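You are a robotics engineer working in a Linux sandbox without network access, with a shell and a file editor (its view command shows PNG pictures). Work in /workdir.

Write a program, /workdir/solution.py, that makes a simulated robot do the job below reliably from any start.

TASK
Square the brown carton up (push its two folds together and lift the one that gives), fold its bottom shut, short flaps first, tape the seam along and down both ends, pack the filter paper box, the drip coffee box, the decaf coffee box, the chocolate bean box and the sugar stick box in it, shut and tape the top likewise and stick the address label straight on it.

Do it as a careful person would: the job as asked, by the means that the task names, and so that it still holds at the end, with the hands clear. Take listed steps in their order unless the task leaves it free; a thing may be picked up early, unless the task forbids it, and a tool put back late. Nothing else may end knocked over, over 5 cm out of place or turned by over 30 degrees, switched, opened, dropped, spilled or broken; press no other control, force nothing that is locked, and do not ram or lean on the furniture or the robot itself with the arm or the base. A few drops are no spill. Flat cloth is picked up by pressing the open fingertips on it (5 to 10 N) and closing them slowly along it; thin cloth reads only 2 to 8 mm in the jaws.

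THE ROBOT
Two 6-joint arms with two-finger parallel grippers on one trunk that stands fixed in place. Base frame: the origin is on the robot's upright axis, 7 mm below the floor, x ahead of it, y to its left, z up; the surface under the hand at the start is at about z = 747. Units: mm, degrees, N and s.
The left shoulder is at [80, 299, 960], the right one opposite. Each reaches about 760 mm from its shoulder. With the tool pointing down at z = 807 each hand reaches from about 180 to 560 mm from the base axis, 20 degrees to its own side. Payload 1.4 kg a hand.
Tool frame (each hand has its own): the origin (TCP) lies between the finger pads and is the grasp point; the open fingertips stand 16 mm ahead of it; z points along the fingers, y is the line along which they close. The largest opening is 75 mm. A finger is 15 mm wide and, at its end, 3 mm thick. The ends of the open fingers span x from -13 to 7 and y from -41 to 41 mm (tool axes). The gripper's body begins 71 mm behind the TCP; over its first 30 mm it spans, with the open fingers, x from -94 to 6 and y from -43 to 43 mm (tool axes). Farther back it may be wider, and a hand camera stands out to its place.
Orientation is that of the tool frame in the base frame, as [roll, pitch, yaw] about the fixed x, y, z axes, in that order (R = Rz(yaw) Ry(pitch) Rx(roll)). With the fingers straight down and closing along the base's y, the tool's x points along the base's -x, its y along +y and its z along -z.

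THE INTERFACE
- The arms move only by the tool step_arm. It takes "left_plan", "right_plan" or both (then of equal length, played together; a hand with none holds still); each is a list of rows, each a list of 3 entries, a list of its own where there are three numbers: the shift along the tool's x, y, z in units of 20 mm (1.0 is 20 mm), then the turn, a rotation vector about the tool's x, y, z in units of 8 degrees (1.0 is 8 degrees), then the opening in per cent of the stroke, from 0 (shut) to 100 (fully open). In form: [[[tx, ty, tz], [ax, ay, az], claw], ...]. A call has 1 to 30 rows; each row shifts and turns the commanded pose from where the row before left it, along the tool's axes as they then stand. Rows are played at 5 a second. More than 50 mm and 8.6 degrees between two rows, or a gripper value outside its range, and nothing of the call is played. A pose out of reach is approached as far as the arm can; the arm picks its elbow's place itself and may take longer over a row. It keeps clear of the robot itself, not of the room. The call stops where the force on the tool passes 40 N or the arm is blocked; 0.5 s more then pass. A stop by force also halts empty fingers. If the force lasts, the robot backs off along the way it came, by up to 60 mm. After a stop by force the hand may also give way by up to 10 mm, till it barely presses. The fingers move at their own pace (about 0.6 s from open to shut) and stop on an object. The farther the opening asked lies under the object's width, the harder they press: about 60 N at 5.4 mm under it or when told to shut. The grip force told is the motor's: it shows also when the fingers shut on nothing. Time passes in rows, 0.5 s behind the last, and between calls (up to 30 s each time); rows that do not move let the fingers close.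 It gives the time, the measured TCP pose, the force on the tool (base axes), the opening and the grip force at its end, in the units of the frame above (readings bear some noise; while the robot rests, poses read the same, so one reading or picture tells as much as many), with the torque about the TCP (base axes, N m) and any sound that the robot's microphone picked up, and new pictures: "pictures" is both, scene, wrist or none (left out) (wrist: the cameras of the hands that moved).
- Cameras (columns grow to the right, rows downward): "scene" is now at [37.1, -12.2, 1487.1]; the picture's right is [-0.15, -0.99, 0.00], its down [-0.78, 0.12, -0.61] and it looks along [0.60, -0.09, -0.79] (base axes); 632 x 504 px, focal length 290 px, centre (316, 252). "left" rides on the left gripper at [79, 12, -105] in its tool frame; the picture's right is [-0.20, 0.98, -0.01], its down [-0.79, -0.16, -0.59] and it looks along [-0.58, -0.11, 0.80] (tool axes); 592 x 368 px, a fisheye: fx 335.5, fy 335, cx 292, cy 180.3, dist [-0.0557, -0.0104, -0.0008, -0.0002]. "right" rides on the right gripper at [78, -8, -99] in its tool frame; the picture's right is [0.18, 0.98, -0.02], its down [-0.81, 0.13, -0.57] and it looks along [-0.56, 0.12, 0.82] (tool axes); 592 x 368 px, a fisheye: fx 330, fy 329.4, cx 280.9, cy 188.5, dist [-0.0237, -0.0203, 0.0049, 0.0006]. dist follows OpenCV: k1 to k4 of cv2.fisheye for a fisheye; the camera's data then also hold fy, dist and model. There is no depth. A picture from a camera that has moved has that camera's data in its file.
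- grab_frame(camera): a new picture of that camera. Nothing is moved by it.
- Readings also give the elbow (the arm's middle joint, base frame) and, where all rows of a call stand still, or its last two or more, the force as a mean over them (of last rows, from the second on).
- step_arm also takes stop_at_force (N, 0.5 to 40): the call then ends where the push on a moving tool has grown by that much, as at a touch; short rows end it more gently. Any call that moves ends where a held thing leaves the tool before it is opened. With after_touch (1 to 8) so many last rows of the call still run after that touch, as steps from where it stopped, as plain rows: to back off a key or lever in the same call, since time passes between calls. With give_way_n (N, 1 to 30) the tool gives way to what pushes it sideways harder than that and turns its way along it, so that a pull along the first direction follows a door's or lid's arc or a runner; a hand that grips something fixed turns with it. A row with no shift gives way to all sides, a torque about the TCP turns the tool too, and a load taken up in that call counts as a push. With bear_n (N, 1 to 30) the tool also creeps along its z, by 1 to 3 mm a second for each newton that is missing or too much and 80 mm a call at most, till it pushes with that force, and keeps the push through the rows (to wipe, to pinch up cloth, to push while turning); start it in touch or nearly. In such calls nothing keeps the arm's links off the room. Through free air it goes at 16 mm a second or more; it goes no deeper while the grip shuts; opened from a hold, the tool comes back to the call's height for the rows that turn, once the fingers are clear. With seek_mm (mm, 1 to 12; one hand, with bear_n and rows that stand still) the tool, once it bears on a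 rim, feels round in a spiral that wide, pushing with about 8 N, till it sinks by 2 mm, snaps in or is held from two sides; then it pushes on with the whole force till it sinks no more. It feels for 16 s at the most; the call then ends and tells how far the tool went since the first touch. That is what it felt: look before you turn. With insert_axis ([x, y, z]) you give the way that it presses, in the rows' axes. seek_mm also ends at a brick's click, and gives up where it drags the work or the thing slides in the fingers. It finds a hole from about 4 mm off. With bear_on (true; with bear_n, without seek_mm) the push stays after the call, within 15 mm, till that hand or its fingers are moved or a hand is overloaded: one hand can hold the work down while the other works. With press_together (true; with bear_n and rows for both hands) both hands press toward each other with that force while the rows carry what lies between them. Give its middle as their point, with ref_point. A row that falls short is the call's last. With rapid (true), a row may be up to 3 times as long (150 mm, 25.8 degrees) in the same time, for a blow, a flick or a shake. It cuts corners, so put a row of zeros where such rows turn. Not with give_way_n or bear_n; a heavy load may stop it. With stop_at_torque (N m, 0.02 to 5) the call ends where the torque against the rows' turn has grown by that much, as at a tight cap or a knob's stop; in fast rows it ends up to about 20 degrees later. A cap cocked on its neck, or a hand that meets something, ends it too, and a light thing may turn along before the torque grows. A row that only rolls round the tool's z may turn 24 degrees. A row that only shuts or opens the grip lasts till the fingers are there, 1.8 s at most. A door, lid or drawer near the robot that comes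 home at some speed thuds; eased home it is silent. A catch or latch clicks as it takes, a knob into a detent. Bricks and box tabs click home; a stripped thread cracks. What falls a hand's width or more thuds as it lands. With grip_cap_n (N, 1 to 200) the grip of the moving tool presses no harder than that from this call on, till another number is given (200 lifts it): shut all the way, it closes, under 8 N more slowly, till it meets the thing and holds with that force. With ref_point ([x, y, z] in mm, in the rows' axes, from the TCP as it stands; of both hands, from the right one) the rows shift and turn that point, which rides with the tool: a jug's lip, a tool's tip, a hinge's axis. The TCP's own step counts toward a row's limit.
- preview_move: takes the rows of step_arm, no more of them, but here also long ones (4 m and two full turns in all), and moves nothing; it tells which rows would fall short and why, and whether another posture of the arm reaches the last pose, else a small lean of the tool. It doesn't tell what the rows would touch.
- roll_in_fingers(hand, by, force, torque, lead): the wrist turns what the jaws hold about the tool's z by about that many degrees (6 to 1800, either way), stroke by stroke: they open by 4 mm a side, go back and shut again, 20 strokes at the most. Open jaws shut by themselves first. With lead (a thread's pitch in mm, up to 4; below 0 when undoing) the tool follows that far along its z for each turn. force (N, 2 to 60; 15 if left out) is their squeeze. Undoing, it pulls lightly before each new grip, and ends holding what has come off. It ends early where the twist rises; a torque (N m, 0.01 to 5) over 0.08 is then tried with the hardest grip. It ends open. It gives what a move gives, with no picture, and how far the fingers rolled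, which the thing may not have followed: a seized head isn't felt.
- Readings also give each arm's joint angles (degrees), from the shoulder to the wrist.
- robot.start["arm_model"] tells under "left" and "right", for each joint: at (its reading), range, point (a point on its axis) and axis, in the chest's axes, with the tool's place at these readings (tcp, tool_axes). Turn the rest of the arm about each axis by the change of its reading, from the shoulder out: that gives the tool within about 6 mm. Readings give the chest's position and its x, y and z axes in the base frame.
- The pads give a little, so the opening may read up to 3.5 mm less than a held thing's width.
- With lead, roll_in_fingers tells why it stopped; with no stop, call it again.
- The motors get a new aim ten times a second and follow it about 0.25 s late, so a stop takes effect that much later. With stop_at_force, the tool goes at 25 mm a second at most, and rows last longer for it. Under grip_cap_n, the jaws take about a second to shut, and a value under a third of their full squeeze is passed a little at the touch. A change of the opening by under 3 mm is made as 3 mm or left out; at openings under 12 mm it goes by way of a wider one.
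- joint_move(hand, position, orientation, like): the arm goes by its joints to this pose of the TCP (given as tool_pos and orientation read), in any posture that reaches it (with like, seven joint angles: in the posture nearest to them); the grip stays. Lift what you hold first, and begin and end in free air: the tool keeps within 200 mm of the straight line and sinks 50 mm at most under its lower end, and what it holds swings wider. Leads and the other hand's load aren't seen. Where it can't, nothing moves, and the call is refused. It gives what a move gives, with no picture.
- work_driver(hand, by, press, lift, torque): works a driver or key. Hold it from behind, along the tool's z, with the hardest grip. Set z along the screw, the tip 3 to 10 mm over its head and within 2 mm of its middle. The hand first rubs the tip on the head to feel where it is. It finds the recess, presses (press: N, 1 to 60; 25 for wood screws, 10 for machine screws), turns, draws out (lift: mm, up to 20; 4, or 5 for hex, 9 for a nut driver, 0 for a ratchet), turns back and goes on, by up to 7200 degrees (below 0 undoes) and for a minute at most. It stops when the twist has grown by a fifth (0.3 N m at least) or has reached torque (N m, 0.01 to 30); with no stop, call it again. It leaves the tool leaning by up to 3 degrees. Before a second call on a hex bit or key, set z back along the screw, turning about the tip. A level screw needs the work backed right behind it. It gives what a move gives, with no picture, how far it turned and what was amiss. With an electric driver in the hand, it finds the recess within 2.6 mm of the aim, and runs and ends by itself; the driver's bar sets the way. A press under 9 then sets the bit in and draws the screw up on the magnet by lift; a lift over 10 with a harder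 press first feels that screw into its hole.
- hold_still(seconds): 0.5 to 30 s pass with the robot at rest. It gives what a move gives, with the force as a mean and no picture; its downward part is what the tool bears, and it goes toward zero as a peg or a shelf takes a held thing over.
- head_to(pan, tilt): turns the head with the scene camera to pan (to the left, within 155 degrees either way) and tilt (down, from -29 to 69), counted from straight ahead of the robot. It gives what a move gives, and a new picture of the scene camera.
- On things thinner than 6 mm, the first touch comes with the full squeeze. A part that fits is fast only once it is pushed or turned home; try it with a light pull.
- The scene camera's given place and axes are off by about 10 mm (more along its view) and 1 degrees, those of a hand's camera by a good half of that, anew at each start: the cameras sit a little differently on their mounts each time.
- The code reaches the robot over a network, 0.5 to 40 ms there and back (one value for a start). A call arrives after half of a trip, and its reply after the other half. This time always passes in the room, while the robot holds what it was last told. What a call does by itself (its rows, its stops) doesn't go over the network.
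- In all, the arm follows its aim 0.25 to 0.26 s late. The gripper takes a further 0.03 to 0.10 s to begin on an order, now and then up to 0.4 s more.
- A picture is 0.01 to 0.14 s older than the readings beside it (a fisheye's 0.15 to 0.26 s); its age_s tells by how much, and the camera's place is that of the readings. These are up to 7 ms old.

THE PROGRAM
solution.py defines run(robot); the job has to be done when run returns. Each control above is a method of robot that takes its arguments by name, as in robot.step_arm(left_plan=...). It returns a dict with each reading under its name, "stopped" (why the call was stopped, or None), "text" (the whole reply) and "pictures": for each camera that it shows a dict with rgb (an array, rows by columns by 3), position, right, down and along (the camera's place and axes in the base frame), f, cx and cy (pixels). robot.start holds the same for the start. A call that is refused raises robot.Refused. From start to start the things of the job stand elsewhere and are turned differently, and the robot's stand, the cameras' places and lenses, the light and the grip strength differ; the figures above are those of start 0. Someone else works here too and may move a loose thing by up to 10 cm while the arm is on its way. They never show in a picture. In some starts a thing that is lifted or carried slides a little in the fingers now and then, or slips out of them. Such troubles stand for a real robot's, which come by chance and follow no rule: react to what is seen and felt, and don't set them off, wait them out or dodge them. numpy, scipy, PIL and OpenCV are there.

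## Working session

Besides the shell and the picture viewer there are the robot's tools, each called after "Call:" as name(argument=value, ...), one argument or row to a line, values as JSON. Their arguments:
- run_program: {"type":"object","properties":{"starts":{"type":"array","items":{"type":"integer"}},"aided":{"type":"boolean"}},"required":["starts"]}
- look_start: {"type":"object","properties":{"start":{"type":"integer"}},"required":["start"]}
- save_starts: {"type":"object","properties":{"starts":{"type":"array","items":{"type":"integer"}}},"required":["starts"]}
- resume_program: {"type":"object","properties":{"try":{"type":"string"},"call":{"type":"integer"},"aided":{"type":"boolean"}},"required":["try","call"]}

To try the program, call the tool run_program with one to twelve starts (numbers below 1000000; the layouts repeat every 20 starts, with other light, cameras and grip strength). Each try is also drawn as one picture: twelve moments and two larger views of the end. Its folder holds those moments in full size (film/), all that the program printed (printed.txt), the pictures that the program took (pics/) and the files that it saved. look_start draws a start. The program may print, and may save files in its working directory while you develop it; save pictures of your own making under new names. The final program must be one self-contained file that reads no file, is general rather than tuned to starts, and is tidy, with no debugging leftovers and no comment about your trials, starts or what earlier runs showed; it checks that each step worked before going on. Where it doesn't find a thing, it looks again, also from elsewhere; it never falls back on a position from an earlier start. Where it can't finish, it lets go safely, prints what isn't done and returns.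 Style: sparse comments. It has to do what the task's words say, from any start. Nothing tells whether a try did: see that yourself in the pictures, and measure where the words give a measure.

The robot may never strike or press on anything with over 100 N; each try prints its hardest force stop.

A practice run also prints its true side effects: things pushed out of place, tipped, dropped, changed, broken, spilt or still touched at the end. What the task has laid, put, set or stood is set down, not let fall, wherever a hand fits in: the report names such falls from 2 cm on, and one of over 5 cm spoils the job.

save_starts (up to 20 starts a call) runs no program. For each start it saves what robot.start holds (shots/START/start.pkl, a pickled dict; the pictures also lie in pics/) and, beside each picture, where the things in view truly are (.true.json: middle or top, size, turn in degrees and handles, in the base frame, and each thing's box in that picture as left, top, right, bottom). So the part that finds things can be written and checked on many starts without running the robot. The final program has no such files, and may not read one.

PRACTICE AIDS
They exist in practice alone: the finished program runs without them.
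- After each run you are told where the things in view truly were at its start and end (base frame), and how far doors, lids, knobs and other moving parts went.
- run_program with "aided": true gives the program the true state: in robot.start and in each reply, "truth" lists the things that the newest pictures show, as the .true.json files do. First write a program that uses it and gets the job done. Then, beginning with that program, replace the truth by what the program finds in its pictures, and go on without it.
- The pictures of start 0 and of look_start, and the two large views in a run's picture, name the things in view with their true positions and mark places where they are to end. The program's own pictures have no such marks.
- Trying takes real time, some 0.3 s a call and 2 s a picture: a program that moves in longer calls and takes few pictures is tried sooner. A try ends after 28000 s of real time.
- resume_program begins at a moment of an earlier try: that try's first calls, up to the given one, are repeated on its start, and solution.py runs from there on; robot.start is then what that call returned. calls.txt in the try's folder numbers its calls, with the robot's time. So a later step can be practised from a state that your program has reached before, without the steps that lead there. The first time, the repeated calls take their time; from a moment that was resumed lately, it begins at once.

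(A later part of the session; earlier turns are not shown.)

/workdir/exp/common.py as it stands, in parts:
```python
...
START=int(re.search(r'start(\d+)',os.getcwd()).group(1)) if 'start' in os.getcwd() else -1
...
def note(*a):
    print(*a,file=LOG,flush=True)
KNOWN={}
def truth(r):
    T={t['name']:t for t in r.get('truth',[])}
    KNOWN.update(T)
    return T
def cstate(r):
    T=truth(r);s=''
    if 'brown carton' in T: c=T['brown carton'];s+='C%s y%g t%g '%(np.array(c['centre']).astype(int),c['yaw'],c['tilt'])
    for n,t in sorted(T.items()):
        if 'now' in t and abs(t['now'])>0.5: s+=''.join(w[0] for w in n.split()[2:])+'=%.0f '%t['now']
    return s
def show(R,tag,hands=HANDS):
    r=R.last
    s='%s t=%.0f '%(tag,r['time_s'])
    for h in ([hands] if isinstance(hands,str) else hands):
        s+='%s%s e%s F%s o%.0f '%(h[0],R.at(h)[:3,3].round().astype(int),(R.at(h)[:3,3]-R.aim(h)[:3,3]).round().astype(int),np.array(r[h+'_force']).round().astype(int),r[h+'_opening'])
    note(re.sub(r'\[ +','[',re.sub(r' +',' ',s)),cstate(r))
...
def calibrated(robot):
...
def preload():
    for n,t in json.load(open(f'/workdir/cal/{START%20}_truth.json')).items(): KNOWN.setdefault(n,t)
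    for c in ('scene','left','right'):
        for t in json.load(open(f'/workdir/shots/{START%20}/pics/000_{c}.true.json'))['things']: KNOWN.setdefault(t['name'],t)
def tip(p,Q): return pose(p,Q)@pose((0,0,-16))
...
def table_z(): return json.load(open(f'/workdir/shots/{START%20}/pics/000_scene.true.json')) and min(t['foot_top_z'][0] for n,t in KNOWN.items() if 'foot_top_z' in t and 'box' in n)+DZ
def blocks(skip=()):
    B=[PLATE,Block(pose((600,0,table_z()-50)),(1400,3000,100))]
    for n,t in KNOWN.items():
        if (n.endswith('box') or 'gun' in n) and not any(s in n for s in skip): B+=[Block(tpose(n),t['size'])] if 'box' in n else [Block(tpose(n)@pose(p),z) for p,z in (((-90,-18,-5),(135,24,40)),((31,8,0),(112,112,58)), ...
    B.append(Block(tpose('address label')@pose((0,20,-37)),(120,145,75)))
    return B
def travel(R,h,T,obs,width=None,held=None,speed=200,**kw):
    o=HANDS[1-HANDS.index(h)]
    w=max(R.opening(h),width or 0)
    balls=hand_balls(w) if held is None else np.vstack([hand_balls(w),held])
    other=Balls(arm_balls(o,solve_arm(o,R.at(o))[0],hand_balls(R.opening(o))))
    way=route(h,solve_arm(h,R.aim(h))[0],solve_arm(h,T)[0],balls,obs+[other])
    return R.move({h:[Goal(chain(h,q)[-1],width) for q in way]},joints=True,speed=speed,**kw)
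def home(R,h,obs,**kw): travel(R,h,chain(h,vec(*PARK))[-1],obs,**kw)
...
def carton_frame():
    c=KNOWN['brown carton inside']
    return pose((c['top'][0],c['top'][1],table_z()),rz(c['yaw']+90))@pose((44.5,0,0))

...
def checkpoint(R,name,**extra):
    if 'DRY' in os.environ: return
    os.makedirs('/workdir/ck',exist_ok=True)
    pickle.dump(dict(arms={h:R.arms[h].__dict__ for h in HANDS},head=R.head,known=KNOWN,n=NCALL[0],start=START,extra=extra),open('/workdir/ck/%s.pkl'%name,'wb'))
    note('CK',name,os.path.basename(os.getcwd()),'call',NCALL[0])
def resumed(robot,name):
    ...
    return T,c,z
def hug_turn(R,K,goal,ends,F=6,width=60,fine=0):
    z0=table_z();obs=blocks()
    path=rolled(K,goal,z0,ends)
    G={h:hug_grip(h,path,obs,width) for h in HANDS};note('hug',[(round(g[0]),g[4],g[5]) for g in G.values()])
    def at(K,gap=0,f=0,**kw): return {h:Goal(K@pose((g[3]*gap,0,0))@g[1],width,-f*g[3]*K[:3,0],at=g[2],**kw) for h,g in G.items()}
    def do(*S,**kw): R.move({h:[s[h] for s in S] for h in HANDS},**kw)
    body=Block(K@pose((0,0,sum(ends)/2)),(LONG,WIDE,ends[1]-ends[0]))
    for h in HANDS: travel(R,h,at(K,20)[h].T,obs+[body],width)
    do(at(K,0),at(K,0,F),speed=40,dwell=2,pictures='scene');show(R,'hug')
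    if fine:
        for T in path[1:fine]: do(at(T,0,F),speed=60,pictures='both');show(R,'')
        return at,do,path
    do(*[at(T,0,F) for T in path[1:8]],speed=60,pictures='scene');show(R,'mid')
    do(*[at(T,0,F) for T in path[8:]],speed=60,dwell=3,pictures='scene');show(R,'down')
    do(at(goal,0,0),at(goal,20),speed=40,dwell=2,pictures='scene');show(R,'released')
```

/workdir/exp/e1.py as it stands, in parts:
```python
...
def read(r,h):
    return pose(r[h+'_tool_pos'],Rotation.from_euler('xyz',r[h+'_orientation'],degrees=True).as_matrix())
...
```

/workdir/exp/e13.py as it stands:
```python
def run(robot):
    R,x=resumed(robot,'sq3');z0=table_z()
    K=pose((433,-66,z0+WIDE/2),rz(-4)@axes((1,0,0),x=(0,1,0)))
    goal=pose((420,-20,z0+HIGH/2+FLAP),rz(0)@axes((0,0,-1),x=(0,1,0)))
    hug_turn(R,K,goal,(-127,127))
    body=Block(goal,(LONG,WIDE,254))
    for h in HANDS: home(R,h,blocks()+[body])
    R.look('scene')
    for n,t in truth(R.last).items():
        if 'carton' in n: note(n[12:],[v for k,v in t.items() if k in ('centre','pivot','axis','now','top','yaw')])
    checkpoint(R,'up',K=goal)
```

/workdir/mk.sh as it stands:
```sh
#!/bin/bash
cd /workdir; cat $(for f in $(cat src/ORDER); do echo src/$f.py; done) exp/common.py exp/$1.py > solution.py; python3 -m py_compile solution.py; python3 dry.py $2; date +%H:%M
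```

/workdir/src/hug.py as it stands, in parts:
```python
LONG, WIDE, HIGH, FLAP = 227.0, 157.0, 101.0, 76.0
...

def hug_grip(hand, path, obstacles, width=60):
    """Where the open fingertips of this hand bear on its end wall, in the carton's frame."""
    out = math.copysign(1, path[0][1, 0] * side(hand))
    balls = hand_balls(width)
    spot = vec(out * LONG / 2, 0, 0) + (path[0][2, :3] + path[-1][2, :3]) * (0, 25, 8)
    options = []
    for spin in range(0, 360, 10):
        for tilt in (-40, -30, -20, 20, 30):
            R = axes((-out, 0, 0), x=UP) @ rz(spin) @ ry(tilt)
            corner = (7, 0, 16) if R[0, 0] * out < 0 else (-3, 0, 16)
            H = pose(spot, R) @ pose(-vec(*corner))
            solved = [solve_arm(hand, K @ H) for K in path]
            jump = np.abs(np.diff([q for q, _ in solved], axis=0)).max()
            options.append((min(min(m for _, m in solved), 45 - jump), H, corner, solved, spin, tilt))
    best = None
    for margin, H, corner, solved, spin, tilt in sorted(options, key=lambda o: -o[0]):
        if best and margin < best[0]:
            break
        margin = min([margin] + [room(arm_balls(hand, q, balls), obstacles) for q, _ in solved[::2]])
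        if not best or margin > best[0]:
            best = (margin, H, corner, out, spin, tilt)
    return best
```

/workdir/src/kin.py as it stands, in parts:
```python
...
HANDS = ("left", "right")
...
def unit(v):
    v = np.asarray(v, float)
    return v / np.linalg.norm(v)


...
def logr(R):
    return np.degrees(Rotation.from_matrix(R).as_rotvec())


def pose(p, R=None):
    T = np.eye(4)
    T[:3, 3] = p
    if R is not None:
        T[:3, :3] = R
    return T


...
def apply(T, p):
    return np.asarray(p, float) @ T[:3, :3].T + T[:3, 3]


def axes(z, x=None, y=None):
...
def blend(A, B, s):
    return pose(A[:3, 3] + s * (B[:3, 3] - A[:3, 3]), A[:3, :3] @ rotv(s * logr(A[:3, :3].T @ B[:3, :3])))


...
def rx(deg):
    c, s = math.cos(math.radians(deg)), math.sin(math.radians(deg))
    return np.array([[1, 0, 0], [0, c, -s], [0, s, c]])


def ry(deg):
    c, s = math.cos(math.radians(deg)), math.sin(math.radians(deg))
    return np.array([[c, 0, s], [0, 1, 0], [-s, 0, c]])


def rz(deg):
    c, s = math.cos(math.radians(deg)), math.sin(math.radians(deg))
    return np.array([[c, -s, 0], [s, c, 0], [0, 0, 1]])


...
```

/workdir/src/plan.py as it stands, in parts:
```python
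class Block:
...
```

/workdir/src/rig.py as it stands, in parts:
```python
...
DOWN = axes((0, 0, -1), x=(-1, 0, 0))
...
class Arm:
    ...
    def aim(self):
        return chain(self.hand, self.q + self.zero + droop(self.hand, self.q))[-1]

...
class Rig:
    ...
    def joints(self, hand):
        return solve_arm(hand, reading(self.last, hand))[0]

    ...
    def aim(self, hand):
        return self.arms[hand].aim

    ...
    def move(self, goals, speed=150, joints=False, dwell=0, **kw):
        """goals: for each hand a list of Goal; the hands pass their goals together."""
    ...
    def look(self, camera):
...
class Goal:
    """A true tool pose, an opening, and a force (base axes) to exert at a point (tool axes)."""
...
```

Call:
resume_program(
  try="018_start0",
  call=39,
  aided=true,
)

```text
start 0: the program ran to its end; ended at 115 s after 22 calls; force stops 0; side effects: none; picture: runs/022_start0/film.png
truly, at the start (base frame, mm): brown carton middle [436.0, 54.0, 748.0], turned -94.0 degrees; filter paper box middle [618.0, 102.0, 761.0], turned 123.0 degrees; brown carton inside top [392.0, 57.0, 825.0], turned -94.0 degrees; drip coffee box middle [556.0, 224.0, 767.0], turned -10.0 degrees; decaf coffee box middle [620.0, 367.0, 767.0], turned 90.0 degrees; chocolate bean box middle [439.0, 298.0, 764.0], turned 178.0 degrees; sugar stick box middle [324.0, 360.0, 762.0], turned 8.0 degrees; address label middle [374.0, -428.0, 822.0], turned -94.0 degrees; brown carton back bottom flap middle [338.0, -90.0, 758.0], turned to 0.0 degrees (shut 90.0, open 0.0); brown carton front bottom flap middle [348.0, 60.0, 748.0], turned to 0.0 degrees (shut 90.0, open 0.0); brown carton back wall middle [427.0, -95.0, 758.0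], turned to 178.0 degrees (shut 90.0, open 0.0); brown carton left bottom flap middle [354.0, 95.0, 755.0], turned to 0.0 degrees (shut 90.0, open 0.0); brown carton left wall middle [439.0, 89.0, 755.0], turned to 2.0 degrees (shut 90.0, open 0.0); brown carton back top flap middle [516.0, -101.0, 758.0], turned to 0.0 degrees (shut 90.0, open 0.0); brown carton front top flap middle [525.0, 49.0, 748.0], turned to 0.0 degrees (shut 90.0, open 0.0); brown carton left top flap middle [523.0, 84.0, 755.0], turned to 0.0 degrees (shut 90.0, open 0.0)
truly, at the end (base frame, mm): brown carton middle [417.0, -17.0, 748.0], turned -88.0 degrees; filter paper box middle [623.0, 99.0, 761.0], turned 122.0 degrees; drip coffee box middle [556.0, 224.0, 767.0], turned -10.0 degrees; decaf coffee box middle [620.0, 367.0, 767.0], turned 90.0 degrees; chocolate bean box middle [439.0, 298.0, 764.0], turned 178.0 degrees; sugar stick box middle [324.0, 360.0, 762.0], turned 8.0 degrees; address label middle [374.0, -428.0, 822.0], turned -94.0 degrees; brown carton back wall middle [418.0, -42.0, 900.0], turned to 99.9 degrees (shut 90.0, open 0.0); brown carton left wall middle [413.0, 82.0, 825.0], turned to 80.1 degrees (shut 90.0, open 0.0); brown carton right wall middle [421.0, -141.0, 824.0], turned to 80.1 degrees (shut 90.0, open 0.0); brown carton back top flap middle [506.0, -39.0, 900.0], turned to 0.1 degrees (shut 90.0, open 0.0); brown carton left top flap middle [498.0, 84.0, 824.0], turned to 1.1 degrees (shut 90.0, open 0.0); brown carton right top flap middle [506.0, -138.0, 824.0], turned to 0.4 degrees (shut 90.0, open 0.0); brown carton back bottom flap middle [329.0, -45.0, 900.0], turned to 0.1 degrees (shut 90.0, open 0.0); brown carton right bottom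 flap middle [336.0, -144.0, 824.0], turned to -0.0 degrees (shut 90.0, open 0.0); brown carton left bottom flap middle [328.0, 79.0, 825.0], turned to -0.0 degrees (shut 90.0, open 0.0)
truly, parts that move: brown carton back bottom flap turns from 90 (shut) to 0 (open) degrees: 0 at the start, 0 to 0.1 on the way, 0.1 at the end; brown carton front bottom flap turns from 90 (shut) to 0 (open) degrees: 0 at the start, 0 to 0.2 on the way, 0.2 at the end; brown carton back wall turns from 90 (shut) to 0 (open) degrees: 178 at the start, 90.2 to 178 on the way, 99.9 at the end; brown carton left bottom flap turns from 90 (shut) to 0 (open) degrees: 0 at the start, 0 to 0 on the way, -0 at the end; brown carton left wall turns from 90 (shut) to 0 (open) degrees: 2 at the start, 2 to 89.8 on the way, 80.1 at the end; brown carton back top flap turns from 90 (shut) to 0 (open) degrees: 0 at the start, 0 to 0.1 on the way, 0.1 at the end; brown carton front top flap turns from 90 (shut) to 0 (open) degrees: 0 at the start, 0 to 0 on the way, 0 at the end; brown carton left top flap turns from 90 (shut) to 0 (open) degrees: 0 at the start, 0 to 1.1 on the way, 1.1 at the end
```

```bash
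cd /workdir && ./L | sed 's/o60//g; s/ltf=1//; s/bw=[0-9]*//; s/rw=.*//'
```

```text
runs/022_start0
hug [(18, 150, -30), (6, 20, 20)]
hug t=90 l[431 66 845] e[-1 1 -3] F[0 6 0]  r[411 -194 846] e[-2 0 -1] F[0 -7 1]   C[435 -70 748] y-95 t0   lw=90 
12 6 t=92 l[432 67 855] e[0 1 -5] F[2 6 -2]  r[411 -194 857] e[-2 0 -2] F[0 -6 -2]   C[434 -70 758] y-95 t1   lw=90 
12 4 t=93 l[432 67 855] e[0 2 -5] F[1 4 -1]  r[411 -194 857] e[-2 0 -3] F[0 -4 -1]   C[433 -69 758] y-95 t1   lw=90 
12 3 t=95 l[432 67 854] e[-1 2 -5] F[0 2 -2]  r[411 -195 858] e[-2 0 -1] F[0 -4 0]   C[429 -69 758] y-95 t4   lw=89 
12 2 t=96 l[432 67 855] e[-1 2 -5] F[1 3 -2]  r[411 -195 859] e[-2 -1 -1] F[-1 -3 0]   C[429 -69 758] y-95 t4   lw=89 
12 1 t=98 l[432 68 855] e[-1 2 -5] F[1 2 -1]  r[412 -195 858] e[-2 -1 -2] F[0 -2 -1]   C[429 -69 758] y-95 t4   lw=89 
0 0 t=100 l[435 67 845] e[3 2 -2] F[-1 1 0]  r[417 -196 847] e[3 -2 -1] F[0 -1 0]   C[439 -70 749] y-94 t0   lw=90 
0 10 t=102 l[434 65 845] e[2 0 -2] F[0 10 1]  r[416 -194 846] e[2 0 -1] F[-2 -9 1]   C[440 -70 749] y-94 t0   lw=90 
15 10 t=103 l[432 66 856] e[0 0 -6] F[1 9 -3]  r[411 -193 860] e[-2 1 -3] F[-1 -10 -2]   C[434 -69 760] y-95 t1   lw=89 
35 10 t=105 l[432 66 876] e[0 1 -6] F[2 11 -2]  r[411 -193 881] e[-2 1 -2] F[0 -9 -2]   C[434 -69 780] y-95 t1   lw=88 
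60 10 t=107 l[432 66 902] e[-1 1 -6] F[2 9 -1]  r[412 -193 906] e[-2 1 -1] F[-1 -9 -2]   C[434 -69 805] y-95 t1   lw=88 
35 10 t=109 l[429 66 873] e[-3 1 -9] F[0 10 -1]  r[409 -193 877] e[-5 2 -6] F[-1 -10 1]   C[429 -68 776] y-95 t2   lw=89 
 t=110 l[432 68 876] e[-2 -1 -2] F[1 7 -3]  r[418 -188 885] e[2 3 6] F[-1 -7 -1]   C[431 -66 769] y-93 t10   lw=81 
 t=111 l[430 67 893] e[-6 -5 1] F[0 7 -1]  r[424 -181 908] e[4 6 13] F[0 -6 0]   C[435 -59 779] y-90 t16   lw=72 
 t=112 l[428 67 909] e[-10 -9 4] F[0 5 -1]  r[423 -174 919] e[0 9 12] F[1 -5 0]   C[429 -46 785] y-86 t19   lw=65 
 t=112 l[427 67 916] e[-12 -13 2] F[-1 3 -1]  r[423 -166 929] e[-3 14 11] F[-1 -3 1]   C[425 -32 789] y-84 t22   lw=60 
 t=114 l[431 68 930] e[-10 -16 8] F[0 0 0]  r[418 -153 929] e[-12 23 4] F[-1 0 -1]   C[421 -22 783] y-85 t19   lw=67 
 t=114 l[432 69 933] e[-11 -19 8] F[-1 0 0]  r[419 -147 937] e[-13 25 7] F[-1 0 0]   C[417 -17 748] y-88 t0   lw=80 
 t=115 l[433 72 934] e[-11 -20 7] F[-2 -1 0]  r[424 -143 940] e[-12 26 9] F[-1 -1 1]   C[417 -17 748] y-88 t0   lw=80 
```

```bash
cd /workdir && cat > exp/e14.py <<'E'
def run(robot):
    R,x=resumed(robot,'sq3');z0=table_z()
    K=pose((433,-66,z0+WIDE/2),rz(-4)@axes((1,0,0),x=(0,1,0)))
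    goal=pose((420,-20,z0+HIGH/2+FLAP),axes((0,0,-1),x=(0,1,0)))
    at,do,path=hug_turn(R,K,goal,(-127,127),fine=1)
    do(at(path[1],0,6),speed=60)
    for s in (0,0.2,0.4,0.6,0.8,1,1.3,1.6,2,2.5,3):
        do(at(blend(path[1],path[2],s),0,6),speed=60,pictures='scene');T=truth(R.last)
        note(s,R.joints('left').round(),*[logr(R.aim(h)[:3,:3].T@R.at(h)[:3,:3]) for h in HANDS],[T.get('brown carton %s wall'%w,{}).get('centre') for w in HANDS],cstate(R.last)[-12:],R.last['left_force'])
E
./mk.sh e14
```

```text
0.6 [ 12.  37. 130. -54.  33. 102.] [-0.2  3.2  0.9] [-0.3 -4.6 -1.4] [None, None]  [-0.3, 0.3, 0.5]
0.8 [ 12.  36. 130. -51.  33. 103.] [-0.2  3.2  0.9] [-0.4 -4.6 -1.4] [None, None]  [-0.3, 0.3, 0.5]
1 [ 12.  35. 130. -49.  32. 103.] [-0.2  3.2  1. ] [-0.4 -4.5 -1.5] [None, None]  [-0.3, 0.3, 0.5]
1.3 [ 12.  34. 129. -45.  32. 103.] [-0.3  3.2  1. ] [-0.5 -4.5 -1.5] [None, None]  [-0.3, 0.3, 0.5]
1.6 [ 12.  32. 128. -41.  32. 104.] [-0.3  3.1  1. ] [-0.5 -4.5 -1.5] [None, None]  [-0.3, 0.3, 0.5]
2 [ 11.  31. 127. -35.  32. 104.] [-0.4  3.1  1.1] [-0.6 -4.4 -1.4] [None, None]  [-0.3, 0.3, 0.5]
2.5 [ 11.  29. 126. -29.  31. 104.] [-0.5  3.   1.1] [-0.7 -4.4 -1. ] [None, None]  [-0.3, 0.3, 0.5]
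3 [ 11.  27. 124. -22.  31. 105.] [-0.5  3.   1.1] [-0.8 -4.3 -0.4] [None, None]  [-0.3, 0.3, 0.5]
3 [ 11.  27. 124. -22.  31. 105.] [-0.5  3.   1.1] [-0.8 -4.
dry ok
01:40
```

Call:
resume_program(
  try="018_start0",
  call=39,
  aided=true,
)

```text
start 0: the program ran to its end; ended at 99 s after 16 calls; force stops 0; side effects: mo carton right is still touched; mo carton left is still touched; picture: runs/023_start0/film.png
truly, at the start (base frame, mm): brown carton middle [436.0, 54.0, 748.0], turned -94.0 degrees; filter paper box middle [618.0, 102.0, 761.0], turned 123.0 degrees; brown carton inside top [392.0, 57.0, 825.0], turned -94.0 degrees; drip coffee box middle [556.0, 224.0, 767.0], turned -10.0 degrees; decaf coffee box middle [620.0, 367.0, 767.0], turned 90.0 degrees; chocolate bean box middle [439.0, 298.0, 764.0], turned 178.0 degrees; sugar stick box middle [324.0, 360.0, 762.0], turned 8.0 degrees; address label middle [374.0, -428.0, 822.0], turned -94.0 degrees; brown carton back bottom flap middle [338.0, -90.0, 758.0], turned to 0.0 degrees (shut 90.0, open 0.0); brown carton front bottom flap middle [348.0, 60.0, 748.0], turned to 0.0 degrees (shut 90.0, open 0.0); brown carton back wall middle [427.0, -95.0, 758.0], turned to 178.0 degrees (shut 90.0, open 0.0); brown carton left bottom flap middle [354.0, 95.0, 755.0], turned to 0.0 degrees (shut 90.0, open 0.0); brown carton left wall middle [439.0, 89.0, 755.0], turned to 2.0 degrees (shut 90.0, open 0.0); brown carton back top flap middle [516.0, -101.0, 758.0], turned to 0.0 degrees (shut 90.0, open 0.0); brown carton front top flap middle [525.0, 49.0, 748.0], turned to 0.0 degrees (shut 90.0, open 0.0); brown carton left top flap middle [523.0, 84.0, 755.0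], turned to 0.0 degrees (shut 90.0, open 0.0)
truly, at the end (base frame, mm): brown carton middle [433.0, -54.0, 783.0], turned -91.0 degrees; filter paper box middle [623.0, 99.0, 761.0], turned 122.0 degrees; drip coffee box middle [556.0, 224.0, 767.0], turned -10.0 degrees; decaf coffee box middle [620.0, 367.0, 767.0], turned 90.0 degrees; chocolate bean box middle [439.0, 298.0, 764.0], turned 178.0 degrees; sugar stick box middle [324.0, 360.0, 762.0], turned 8.0 degrees; address label middle [374.0, -428.0, 822.0], turned -94.0 degrees; brown carton right wall middle [432.0, -162.0, 894.0], turned to 69.8 degrees (shut 90.0, open 0.0); brown carton right bottom flap middle [347.0, -161.0, 894.0], turned to -0.0 degrees (shut 90.0, open 0.0); brown carton left wall middle [434.0, 51.0, 825.0], turned to 69.8 degrees (shut 90.0, open 0.0); brown carton right top flap middle [516.0, -163.0, 894.0], turned to 0.4 degrees (shut 90.0, open 0.0); brown carton left top flap middle [519.0, 49.0, 825.0], turned to 1.1 degrees (shut 90.0, open 0.0); brown carton back wall middle [433.0, -57.0, 936.0], turned to 110.2 degrees (shut 90.0, open 0.0); brown carton left bottom flap middle [349.0, 52.0, 825.0], turned to -0.0 degrees (shut 90.0, open 0.0); brown carton back top flap middle [522.0, -58.0, 936.0], turned to 0.0 degrees (shut 90.0, open 0.0); brown carton back bottom flap middle [344.0, -56.0, 936.0], turned to 0.0 degrees (shut 90.0, open 0.0)
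truly, parts that move: brown carton back bottom flap turns from 90 (shut) to 0 (open) degrees: 0 at the start, 0 to 0 on the way, 0 at the end; brown carton front bottom flap turns from 90 (shut) to 0 (open) degrees: 0 at the start, 0 to 0.2 on the way, 0.2 at the end; brown carton back wall turns from 90 (shut) to 0 (open) degrees: 178 at the start, 90 to 178 on the way, 110.2 at the end; brown carton left bottom flap turns from 90 (shut) to 0 (open) degrees: 0 at the start, 0 to 0 on the way, -0 at the end; brown carton left wall turns from 90 (shut) to 0 (open) degrees: 2 at the start, 2 to 90 on the way, 69.8 at the end; brown carton back top flap turns from 90 (shut) to 0 (open) degrees: 0 at the start, 0 to 0 on the way, 0 at the end; brown carton front top flap turns from 90 (shut) to 0 (open) degrees: 0 at the start, 0 to 0 on the way, 0 at the end; brown carton left top flap turns from 90 (shut) to 0 (open) degrees: 0 at the start, 0 to 1.1 on the way, 1.1 at the end
```

```bash
cd /workdir && ./L | sed 's/\.0,/,/g; s/  */ /g'
```

```text
runs/023_start0
hug [(18, 150, -30), (6, 20, 20)]
hug t=90 l[431 67 845] e[-2 1 -3] F[-1 7 2] o60 r[412 -194 846] e[-2 0 -2] F[-1 -7 0] o60 C[435 -69 749] y-95 t0 bw=90 ltf=1 lw=90 rw=90 
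0 [ 11. 42. 132. -61. 36. 101.] [-0.7 -0.5 -1.3] [-0.3 0.3 0.9] [[445, 42, 836.0], [424, -181, 838.0]] lw=89 rw=89 [1.4, 6.2, -2.4]
0.2 [ 11. 41. 132. -59. 36. 101.] [-0.5 -0.6 -0.8] [-0.1 0.6 0.3] [[444, 42, 839.0], [425, -181, 843.0]] lw=89 rw=89 [1.6, 5.8, -1.7]
0.4 [ 11. 40. 132. -56. 36. 101.] [-0.6 -0.6 -0.7] [-0.2 0.3 0.3] [[443, 44, 842.0], [426, -179, 845.0]] lw=89 rw=89 [0.4, 4.5, -2.6]
0.6 [ 11. 39. 131. -55. 35. 102.] [-0.1 -0.5 -0.4] [-0.2 0.1 -0.4] [[445, 45, 846.0], [426, -178, 849.0]] lw=90 rw=90 [0.4, 6, -3.1]
0.8 [ 11. 37. 131. -52. 35. 102.] [-0.2 -0.6 -0.6] [-0.2 0.1 -0.1] [[446, 46, 850.0], [424, -177, 853.0]] lw=90 rw=90 [1.5, 5.1, -2.0]
1 [ 11. 36. 130. -49. 35. 102.] [-0.1 -0.1 0.2] [ 0.2 -0.3 -1.3] [[441, 46, 826.0], [427, -175, 859.0]] lw=82 rw=82 [0.7, 3.4, -0.5]
1.3 [ 10. 35. 130. -45. 33. 102.] [-0.1 0.8 0.4] [ 0.6 -0.4 -2.6] [[442, 46, 827.0], [430, -174, 868.0]] lw=79 rw=79 [1, 4.2, -1.5]
1.6 [ 10. 33. 129. -41. 33. 103.] [-0.2 0.7 0.6] [ 0.3 -0.5 -2.4] [[440, 46, 826.0], [431, -172, 874.0]] lw=77 rw=77 [0.1, 2.5, -1.3]
2 [ 10. 31. 128. -36. 33. 103.] [-0.4 1.1 0.2] [ 0.7 -0.9 -2.9] [[439, 47, 825.0], [432, -169, 882.0]] lw=74 rw=74 [-0.1, 3.1, -0.5]
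2.5 [ 10. 30. 127. -29. 32. 104.] [-0.4 1.3 0.1] [ 0.2 -1.3 -2. ] [[438, 48, 825.0], [432, -166, 888.0]] lw=72 rw=72 [-0.7, 3.5, -1.6]
3 [ 10. 28. 125. -23. 31. 104.] [-0.4 1.6 0.5] [-0.1 -1.7 -1. ] [[434, 51, 825.0], [432, -162, 894.0]] lw=70 rw=70 [-0.9, 2.8, -0.4]
```

```bash
cd /workdir && python3 - <<'E'
s=open('exp/e13.py').read()
s=s.replace("    hug_turn(R,K,goal,(-127,127))\n","""    at,do,path=hug_turn(R,K,goal,(-127,127),fine=3)
    do(at(K,0,3),at(K,0,0),at(K,20),speed=30)
    hug_turn(R,K,goal,(-127,127))
""")
open('exp/e13.py','w').write(s)
E
./mk.sh e13 | tail -2
```

```text
dry ok
01:41
```

Call:
resume_program(
  try="018_start0",
  call=39,
  aided=true,
)

```text
start 0: the program ran to its end; ended at 116 s after 16 calls; force stops 0; side effects: none; picture: runs/024_start0/film.png
truly, at the start (base frame, mm): brown carton middle [436.0, 54.0, 748.0], turned -94.0 degrees; filter paper box middle [618.0, 102.0, 761.0], turned 123.0 degrees; brown carton inside top [392.0, 57.0, 825.0], turned -94.0 degrees; drip coffee box middle [556.0, 224.0, 767.0], turned -10.0 degrees; decaf coffee box middle [620.0, 367.0, 767.0], turned 90.0 degrees; chocolate bean box middle [439.0, 298.0, 764.0], turned 178.0 degrees; sugar stick box middle [324.0, 360.0, 762.0], turned 8.0 degrees; address label middle [374.0, -428.0, 822.0], turned -94.0 degrees; brown carton back bottom flap middle [338.0, -90.0, 758.0], turned to 0.0 degrees (shut 90.0, open 0.0); brown carton front bottom flap middle [348.0, 60.0, 748.0], turned to 0.0 degrees (shut 90.0, open 0.0); brown carton back wall middle [427.0, -95.0, 758.0], turned to 178.0 degrees (shut 90.0, open 0.0); brown carton left bottom flap middle [354.0, 95.0, 755.0], turned to 0.0 degrees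 (shut 90.0, open 0.0); brown carton left wall middle [439.0, 89.0, 755.0], turned to 2.0 degrees (shut 90.0, open 0.0); brown carton back top flap middle [516.0, -101.0, 758.0], turned to 0.0 degrees (shut 90.0, open 0.0); brown carton front top flap middle [525.0, 49.0, 748.0], turned to 0.0 degrees (shut 90.0, open 0.0); brown carton left top flap middle [523.0, 84.0, 755.0], turned to 0.0 degrees (shut 90.0, open 0.0)
truly, at the end (base frame, mm): brown carton middle [432.0, -28.0, 748.0], turned -96.0 degrees; filter paper box middle [623.0, 99.0, 761.0], turned 122.0 degrees; drip coffee box middle [556.0, 224.0, 767.0], turned -10.0 degrees; decaf coffee box middle [620.0, 367.0, 767.0], turned 90.0 degrees; chocolate bean box middle [439.0, 298.0, 764.0], turned 178.0 degrees; sugar stick box middle [324.0, 360.0, 762.0], turned 8.0 degrees; address label middle [374.0, -428.0, 822.0], turned -94.0 degrees; label feeder middle [407.0, -430.0, 784.0], turned -94.0 degrees; brown carton right bottom flap middle [332.0, -172.0, 811.0], turned to -0.0 degrees (shut 90.0, open 0.0); red tape gun middle [468.0, -283.0, 776.0], turned 6.0 degrees; slate coaster middle [440.0, 673.0, 751.0], turned 35.0 degrees; brown carton right wall middle [416.0, -181.0, 811.0], turned to 55.8 degrees (shut 90.0, open 0.0); roast sample tin middle [350.0, -766.0, 778.0], turned -94.0 degrees; brown carton back bottom flap middle [335.0, -102.0, 876.0], turned to 0.0 degrees (shut 90.0, open 0.0); brown carton right top flap middle [500.0, -189.0, 811.0], turned to 0.6 degrees (shut 90.0, open 0.0); brown carton back wall middle [423.0, -112.0, 876.0], turned to 124.2 degrees (shut 90.0, open 0.0)
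truly, parts that move: brown carton back bottom flap turns from 90 (shut) to 0 (open) degrees: 0 at the start, 0 to 0 on the way, 0 at the end; brown carton front bottom flap turns from 90 (shut) to 0 (open) degrees: 0 at the start, 0 to 0.2 on the way, 0.1 at the end; brown carton back wall turns from 90 (shut) to 0 (open) degrees: 178 at the start, 90.4 to 178 on the way, 124.2 at the end; brown carton left bottom flap turns from 90 (shut) to 0 (open) degrees: 0 at the start, 0 to 0 on the way, -0 at the end; brown carton left wall turns from 90 (shut) to 0 (open) degrees: 2 at the start, 2 to 89.7 on the way, 66.7 at the end; brown carton back top flap turns from 90 (shut) to 0 (open) degrees: 0 at the start, 0 to 0.1 on the way, 0.1 at the end; brown carton front top flap turns from 90 (shut) to 0 (open) degrees: 0 at the start, 0 to 4.2 on the way, 4.2 at the end; brown carton left top flap turns from 90 (shut) to 0 (open) degrees: 0 at the start, 0 to 1.1 on the way, 0.8 at the end
```

```bash
cd /workdir && ./L | sed 's/\.0,/,/g; s/  */ /g'
```

```text
runs/024_start0
hug [(18, 150, -30), (6, 20, 20)]
hug t=90 l[431 66 845] e[-1 1 -2] F[0 6 1] o60 r[411 -195 845] e[-2 0 -2] F[0 -8 0] o60 C[435 -69 748] y-95 t0 bw=90 ltf=1 lw=90 rw=90 
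 t=91 l[431 66 857] e[-1 1 -4] F[2 6 -2] o60 r[412 -195 858] e[-2 0 -3] F[-1 -6 -2] o60 C[433 -69 760] y-95 t1 bw=91 ltf=1 lw=89 rw=89 
 t=92 l[434 69 877] e[0 0 -1] F[0 4 -3] o60 r[416 -188 879] e[0 2 0] F[-1 -4 -2] o60 C[435 -64 764] y-93 t8 bw=99 ltf=1 lw=81 rw=81 
hug [(18, 150, -30), (6, 20, 20)]
hug t=98 l[431 66 845] e[-1 1 -2] F[0 7 1] o60 r[412 -195 845] e[-2 0 -2] F[0 -6 1] o60 C[435 -70 748] y-95 t0 bw=90 ltf=1 lw=90 rw=90 
mid t=102 l[435 76 930] e[-7 -12 4] F[-2 -1 0] o60 r[424 -159 930] e[-8 14 0] F[-2 1 0] o60 C[426 -23 749] y-92 t0 bw=98 ltf=1 lw=82 rw=82 
down t=106 l[443 101 882] e[-3 -10 3] F[0 2 1] o60 r[448 -127 914] e[2 23 34] F[-1 -1 7] o60 C[426 -24 750] y-92 t2 bw=96 ltf=1 lw=84 rw=84 
released t=108 l[446 131 879] e[0 0 -1] F[-2 0 0] o60 r[451 -167 903] e[5 3 23] F[-2 -2 7] o60 C[426 -24 752] y-92 t4 bw=113 ltf=1 lw=67 rtf=1 rw=67 
 [[432, -28, 748.0], -96.0]
 right bottom flap [[332, -172, 811.0], [0.06, 0.56, -0.83], [369, -176, 811.0], -0.0]
 right wall [[416, -181, 811.0], [-0.99, 0.11, 0.0], [421, -137, 750.0], 55.8]
 back bottom flap [[335, -102, 876.0], [-0.11, -0.99, 0.0], [373, -106, 876.0], 0.0]
 right top flap [[500, -189, 811.0], [-0.06, -0.56, 0.83], [462, -186, 811.0], 0.6]
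 back wall [[423, -112, 876.0], [-0.99, 0.11, 0.0], [412, -221, 874.0], 124.2]
CK up 024_start0 call 55
```

```bash
cd /workdir && sed -i 's/def hug_grip(hand, path, obstacles, width=60)/def hug_grip(hand, path, obstacles, width=60, tilts=(-40, -30, -20, 20, 30))/; s/for tilt in (-40, -30, -20, 20, 30)/for tilt in tilts/' src/hug.py && sed -i 's/width=60,fine=0)/width=60,fine=0,tilts=(20,30))/; s/hug_grip(h,path,obs,width)/hug_grip(h,path,obs,width,tilts if h=="left" else (20,30))/' exp/common.py && cat > exp/e14.py <<'E'
def run(robot):
    R,x=resumed(robot,'sq3');z0=table_z()
    K=pose((433,-66,z0+WIDE/2),rz(-4)@axes((1,0,0),x=(0,1,0)))
    goal=pose((420,-20,z0+HIGH/2+FLAP),axes((0,0,-1),x=(0,1,0)))
    for tilts,mode in (((30,),'turn'),((-30,),'side'),((-30,),'back')):
        at,do,path=hug_turn(R,K,goal,(-127,127),fine=1,tilts=tilts)
        do(at(path[1],0,6),speed=60)
        for s in (0.6,1.2,2):
            T=blend(path[1],path[2],s)
            if mode=='side': T=pose((0,15*s,20*s))@path[1]
            if mode=='back': T=pose((0,0,20*s))@path[1]@pose((0,0,0),rx(-5*s))
            do(at(T,0,6),speed=60,pictures='scene');T=truth(R.last)
            note(s,[T.get('brown carton %s'%w,{}).get('centre',[0])[-1] for w in ('left wall','right wall','back top flap','back bottom flap')],cstate(R.last)[-12:])
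        do(at(K,0,3),at(K,0,0),at(K,20),speed=30)
E
./mk.sh e14 | tail -2
```

```text
01:43
```

Call:
resume_program(
  try="018_start0",
  call=39,
  aided=true,
)

```text
start 0: the program crashed; ended at 122 s after 24 calls; force stops 0; side effects: mo carton right is still touched; mo carton left is still touched; picture: runs/025_start0/film.png
truly, at the start (base frame, mm): brown carton middle [436.0, 54.0, 748.0], turned -94.0 degrees; filter paper box middle [618.0, 102.0, 761.0], turned 123.0 degrees; brown carton inside top [392.0, 57.0, 825.0], turned -94.0 degrees; drip coffee box middle [556.0, 224.0, 767.0], turned -10.0 degrees; decaf coffee box middle [620.0, 367.0, 767.0], turned 90.0 degrees; chocolate bean box middle [439.0, 298.0, 764.0], turned 178.0 degrees; sugar stick box middle [324.0, 360.0, 762.0], turned 8.0 degrees; address label middle [374.0, -428.0, 822.0], turned -94.0 degrees; brown carton back bottom flap middle [338.0, -90.0, 758.0], turned to 0.0 degrees (shut 90.0, open 0.0); brown carton front bottom flap middle [348.0, 60.0, 748.0], turned to 0.0 degrees (shut 90.0, open 0.0); brown carton back wall middle [427.0, -95.0, 758.0], turned to 178.0 degrees (shut 90.0, open 0.0); brown carton left bottom flap middle [354.0, 95.0, 755.0], turned to 0.0 degrees (shut 90.0, open 0.0); brown carton left wall middle [439.0, 89.0, 755.0], turned to 2.0 degrees (shut 90.0, open 0.0); brown carton back top flap middle [516.0, -101.0, 758.0], turned to 0.0 degrees (shut 90.0, open 0.0); brown carton front top flap middle [525.0, 49.0, 748.0], turned to 0.0 degrees (shut 90.0, open 0.0); brown carton left top flap middle [523.0, 84.0, 755.0], turned to 0.0 degrees (shut 90.0, open 0.0)
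truly, at the end (base frame, mm): brown carton middle [440.0, -69.0, 782.0], turned -95.0 degrees; filter paper box middle [623.0, 99.0, 761.0], turned 122.0 degrees; drip coffee box middle [556.0, 224.0, 767.0], turned -10.0 degrees; decaf coffee box middle [620.0, 367.0, 767.0], turned 90.0 degrees; chocolate bean box middle [439.0, 298.0, 764.0], turned 178.0 degrees; sugar stick box middle [324.0, 360.0, 762.0], turned 8.0 degrees; brown carton left wall middle [442.0, 43.0, 855.0], turned to 87.8 degrees (shut 90.0, open 0.0); brown carton right wall middle [424.0, -180.0, 861.0], turned to 87.8 degrees (shut 90.0, open 0.0); brown carton right bottom flap middle [340.0, -174.0, 854.0], turned to -0.0 degrees (shut 90.0, open 0.0); brown carton left bottom flap middle [357.0, 49.0, 848.0], turned to -0.0 degrees (shut 90.0, open 0.0); brown carton left top flap middle [526.0, 35.0, 863.0], turned to 1.1 degrees (shut 90.0, open 0.0); brown carton right top flap middle [508.0, -187.0, 868.0], turned to 0.4 degrees (shut 90.0, open 0.0); brown carton back wall middle [426.0, -69.0, 935.0], turned to 92.2 degrees (shut 90.0, open 0.0); red tape gun middle [468.0, -283.0, 776.0], turned 6.0 degrees; brown carton back bottom flap middle [338.0, -62.0, 927.0], turned to 0.0 degrees (shut 90.0, open 0.0); brown carton back top flap middle [514.0, -76.0, 942.0], turned to 0.0 degrees (shut 90.0, open 0.0)
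truly, parts that move: brown carton back bottom flap turns from 90 (shut) to 0 (open) degrees: 0 at the start, 0 to 0 on the way, 0 at the end; brown carton front bottom flap turns from 90 (shut) to 0 (open) degrees: 0 at the start, 0 to 0.2 on the way, 0.2 at the end; brown carton back wall turns from 90 (shut) to 0 (open) degrees: 178 at the start, 90.3 to 178 on the way, 92.2 at the end; brown carton left bottom flap turns from 90 (shut) to 0 (open) degrees: 0 at the start, 0 to 0 on the way, -0 at the end; brown carton left wall turns from 90 (shut) to 0 (open) degrees: 2 at the start, 2 to 89.7 on the way, 87.8 at the end; brown carton back top flap turns from 90 (shut) to 0 (open) degrees: 0 at the start, 0 to 0 on the way, 0 at the end; brown carton front top flap turns from 90 (shut) to 0 (open) degrees: 0 at the start, 0 to 0 on the way, 0 at the end; brown carton left top flap turns from 90 (shut) to 0 (open) degrees: 0 at the start, 0 to 1.1 on the way, 1.1 at the end
Traceback (most recent call last):
  File "solution.py", line 862, in run
    do(at(T,0,6),speed=60,pictures='scene');T=truth(R.last)
    ~~^^^^^^^^^^^^^^^^^^^^^^^^^^^^^^^^^^^^^
  File "solution.py", line 841, in do
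    def do(*S,**kw): R.move({h:[s[h] for s in S] for h in HANDS},**kw)
                     ~~~~~~^^^^^^^^^^^^^^^^^^^^^^^^^^^^^^^^^^^^^^^^^^^
  File "solution.py", line 329, in move
    self.arms[h].motor_angles(g.T)
    ~~~~~~~~~~~~~~~~~~~~~~~~~^^^^^
  File "solution.py", line 233, in motor_angles
    raise Trouble("the %s hand cannot reach %s" % (self.hand, T[:3, 3].round()))
<run_path>.Trouble: the right hand cannot reach [ 409. -194.  899.]
```

```bash
cd /workdir && ./L | sed 's/\.0,/,/g; s/  */ /g'
```

```text
runs/025_start0
hug [(9, 330, 30), (6, 20, 20)]
hug t=91 l[430 65 849] e[1 1 0] F[-1 8 2] o60 r[412 -195 845] e[-2 -1 -2] F[-1 -7 2] o60 C[435 -70 748] y-95 t0 bw=90 ltf=1 lw=90 rw=90 
0.6 [845, 849, 0, 0] lw=89 rw=89 
1.2 [825, 866, 922, 0] lw=77 rw=77 
2 [826, 882, 0, 933.0] lw=73 rw=73 
hug [(18, 150, -30), (6, 20, 20)]
hug t=108 l[432 66 847] e[0 1 0] F[0 6 2] o60 r[411 -195 846] e[-2 0 -2] F[0 -5 0] o60 C[431 -69 748] y-94 t0 bw=90 ltf=1 lw=90 rw=90 
0.6 [846, 851, 0, 0] lw=88 rw=88 
1.2 [857, 864, 0, 938.0] lw=88 rw=88 
2 [873, 880, 0, 954.0] lw=88 rw=88 
hug [(18, 150, -30), (6, 20, 20)]
hug t=119 l[433 66 847] e[1 1 0] F[0 7 2] o60 r[412 -195 845] e[-2 0 -2] F[0 -6 0] o60 C[435 -69 748] y-94 t0 bw=90 ltf=1 lw=90 rw=90 
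0.6 [844, 850, 0, 0] lw=88 rw=88 
1.2 [855, 861, 0, 0] lw=88 rw=88 
```

```bash
cd /workdir && cat >> exp/common.py <<'E'
def square_up(R,C):
    z0=C[2,3]
    RL=rx(-35)@ry(-10)@DOWN
    L=lambda y,z: C@tip((0,y,z),RL)
    Rr=lambda y,z,t=-18,p=-15: C@tip((0,y,z),rx(t)@ry(p)@DOWN)
    travel(R,'left',L(125,50),blocks(),0);travel(R,'right',Rr(-275,70),blocks(),0)
    R.move({'left':[L(125,1),Goal(L(125,1),push=(0,0,-3))],'right':[Rr(-275,0),Goal(Rr(-275,0),push=(0,0,-3))]},speed=60,dwell=2)
    zl,zr=[apply(R.at(h),(0,0,16))[2]-z0 for h in HANDS];note(zl,zr)
    def both(a,F,beta=None):
        y=-114-150*math.cos(math.radians(a));z=150*math.sin(math.radians(a))
        d=C[:3,:3]@unit((0,112-y,-z))*F
        if beta: d=C[:3,:3]@rx(-beta)[:,1]*F
        sh=np.interp(a,(30,90),(0,-105));y+=sh
        return Goal(L(112+sh,zl+np.interp(a,(20,45),(0,3))),push=-d*(1,1,0)),Goal(Rr(y,zr+1+z,np.interp(a,(20,90),(-18,-35)),np.interp(a,(30,135),(-15,-25))),push=d)
    def do(*G,**kw): R.move({'left':[g[0] for g in G],'right':[g[1] for g in G]},**kw)
    do(both(0,0),both(0,7),both(10,9),both(10,26),speed=30,dwell=2,pictures='scene');show(R,'open')
    do(*[both(a,F) for a,F in ((15,22),(22,19),(30,15),(45,10),(60,7),(75,5),(90,4))],speed=40,pictures='scene');show(R,'90')
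    R.move({'right':both(95,7,72)[1]},dwell=2)
    R.move({'left':[Goal(L(10,zl+3)),Goal(L(120,80))]},speed=60)
    R.move({'right':[both(a,F,75)[1] for a,F in ((110,6),(120,5),(130,4.5),(136,4))]},speed=40,dwell=5,pictures='scene');show(R,'over','right')
    R.move({'right':[both(a,F,75)[1] for a,F in ((125,2),(110,1),(100,0))]+[pose((0,-30,50))@both(100,0)[1].T]},speed=40,pictures='scene');show(R,'off','right')
E
cat > exp/e14.py <<'E'
def run(robot):
    R=calibrated(robot);preload()
    C=carton_frame();z0=table_z();square_up(R,C)
    c=KNOWN['brown carton'] if 'DRY' not in os.environ else dict(centre=(433,-60),yaw=-94)
    K=pose((c['centre'][0],c['centre'][1]-3,z0+WIDE/2),rz(c['yaw']+90)@axes((1,0,0),x=(0,1,0)))
    checkpoint(R,'sq%d'%START,K=K)
    goal=pose((420,-20,z0+HIGH/2+FLAP),axes((0,0,-1),x=(0,1,0)))
    hug_turn(R,K,goal,(-127,127),tilts=(-40,-30,20,30))
    for h in HANDS: home(R,h,blocks()+[Block(goal,(LONG,WIDE,254))])
    R.look('scene');checkpoint(R,'up%d'%START,K=goal)
E
cp cal/0.pkl /tmp/0.pkl; ./mk.sh e14 | tail -5
```

```text
-16.89046072085091 -12.909128721803313
hug [(18, 150, -30), (5, 20, 20)]
released t=63 l[446 134 875] e[0 3 -4] F[0 0 0] o60 r[446 -1
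dry ok
01:45
```

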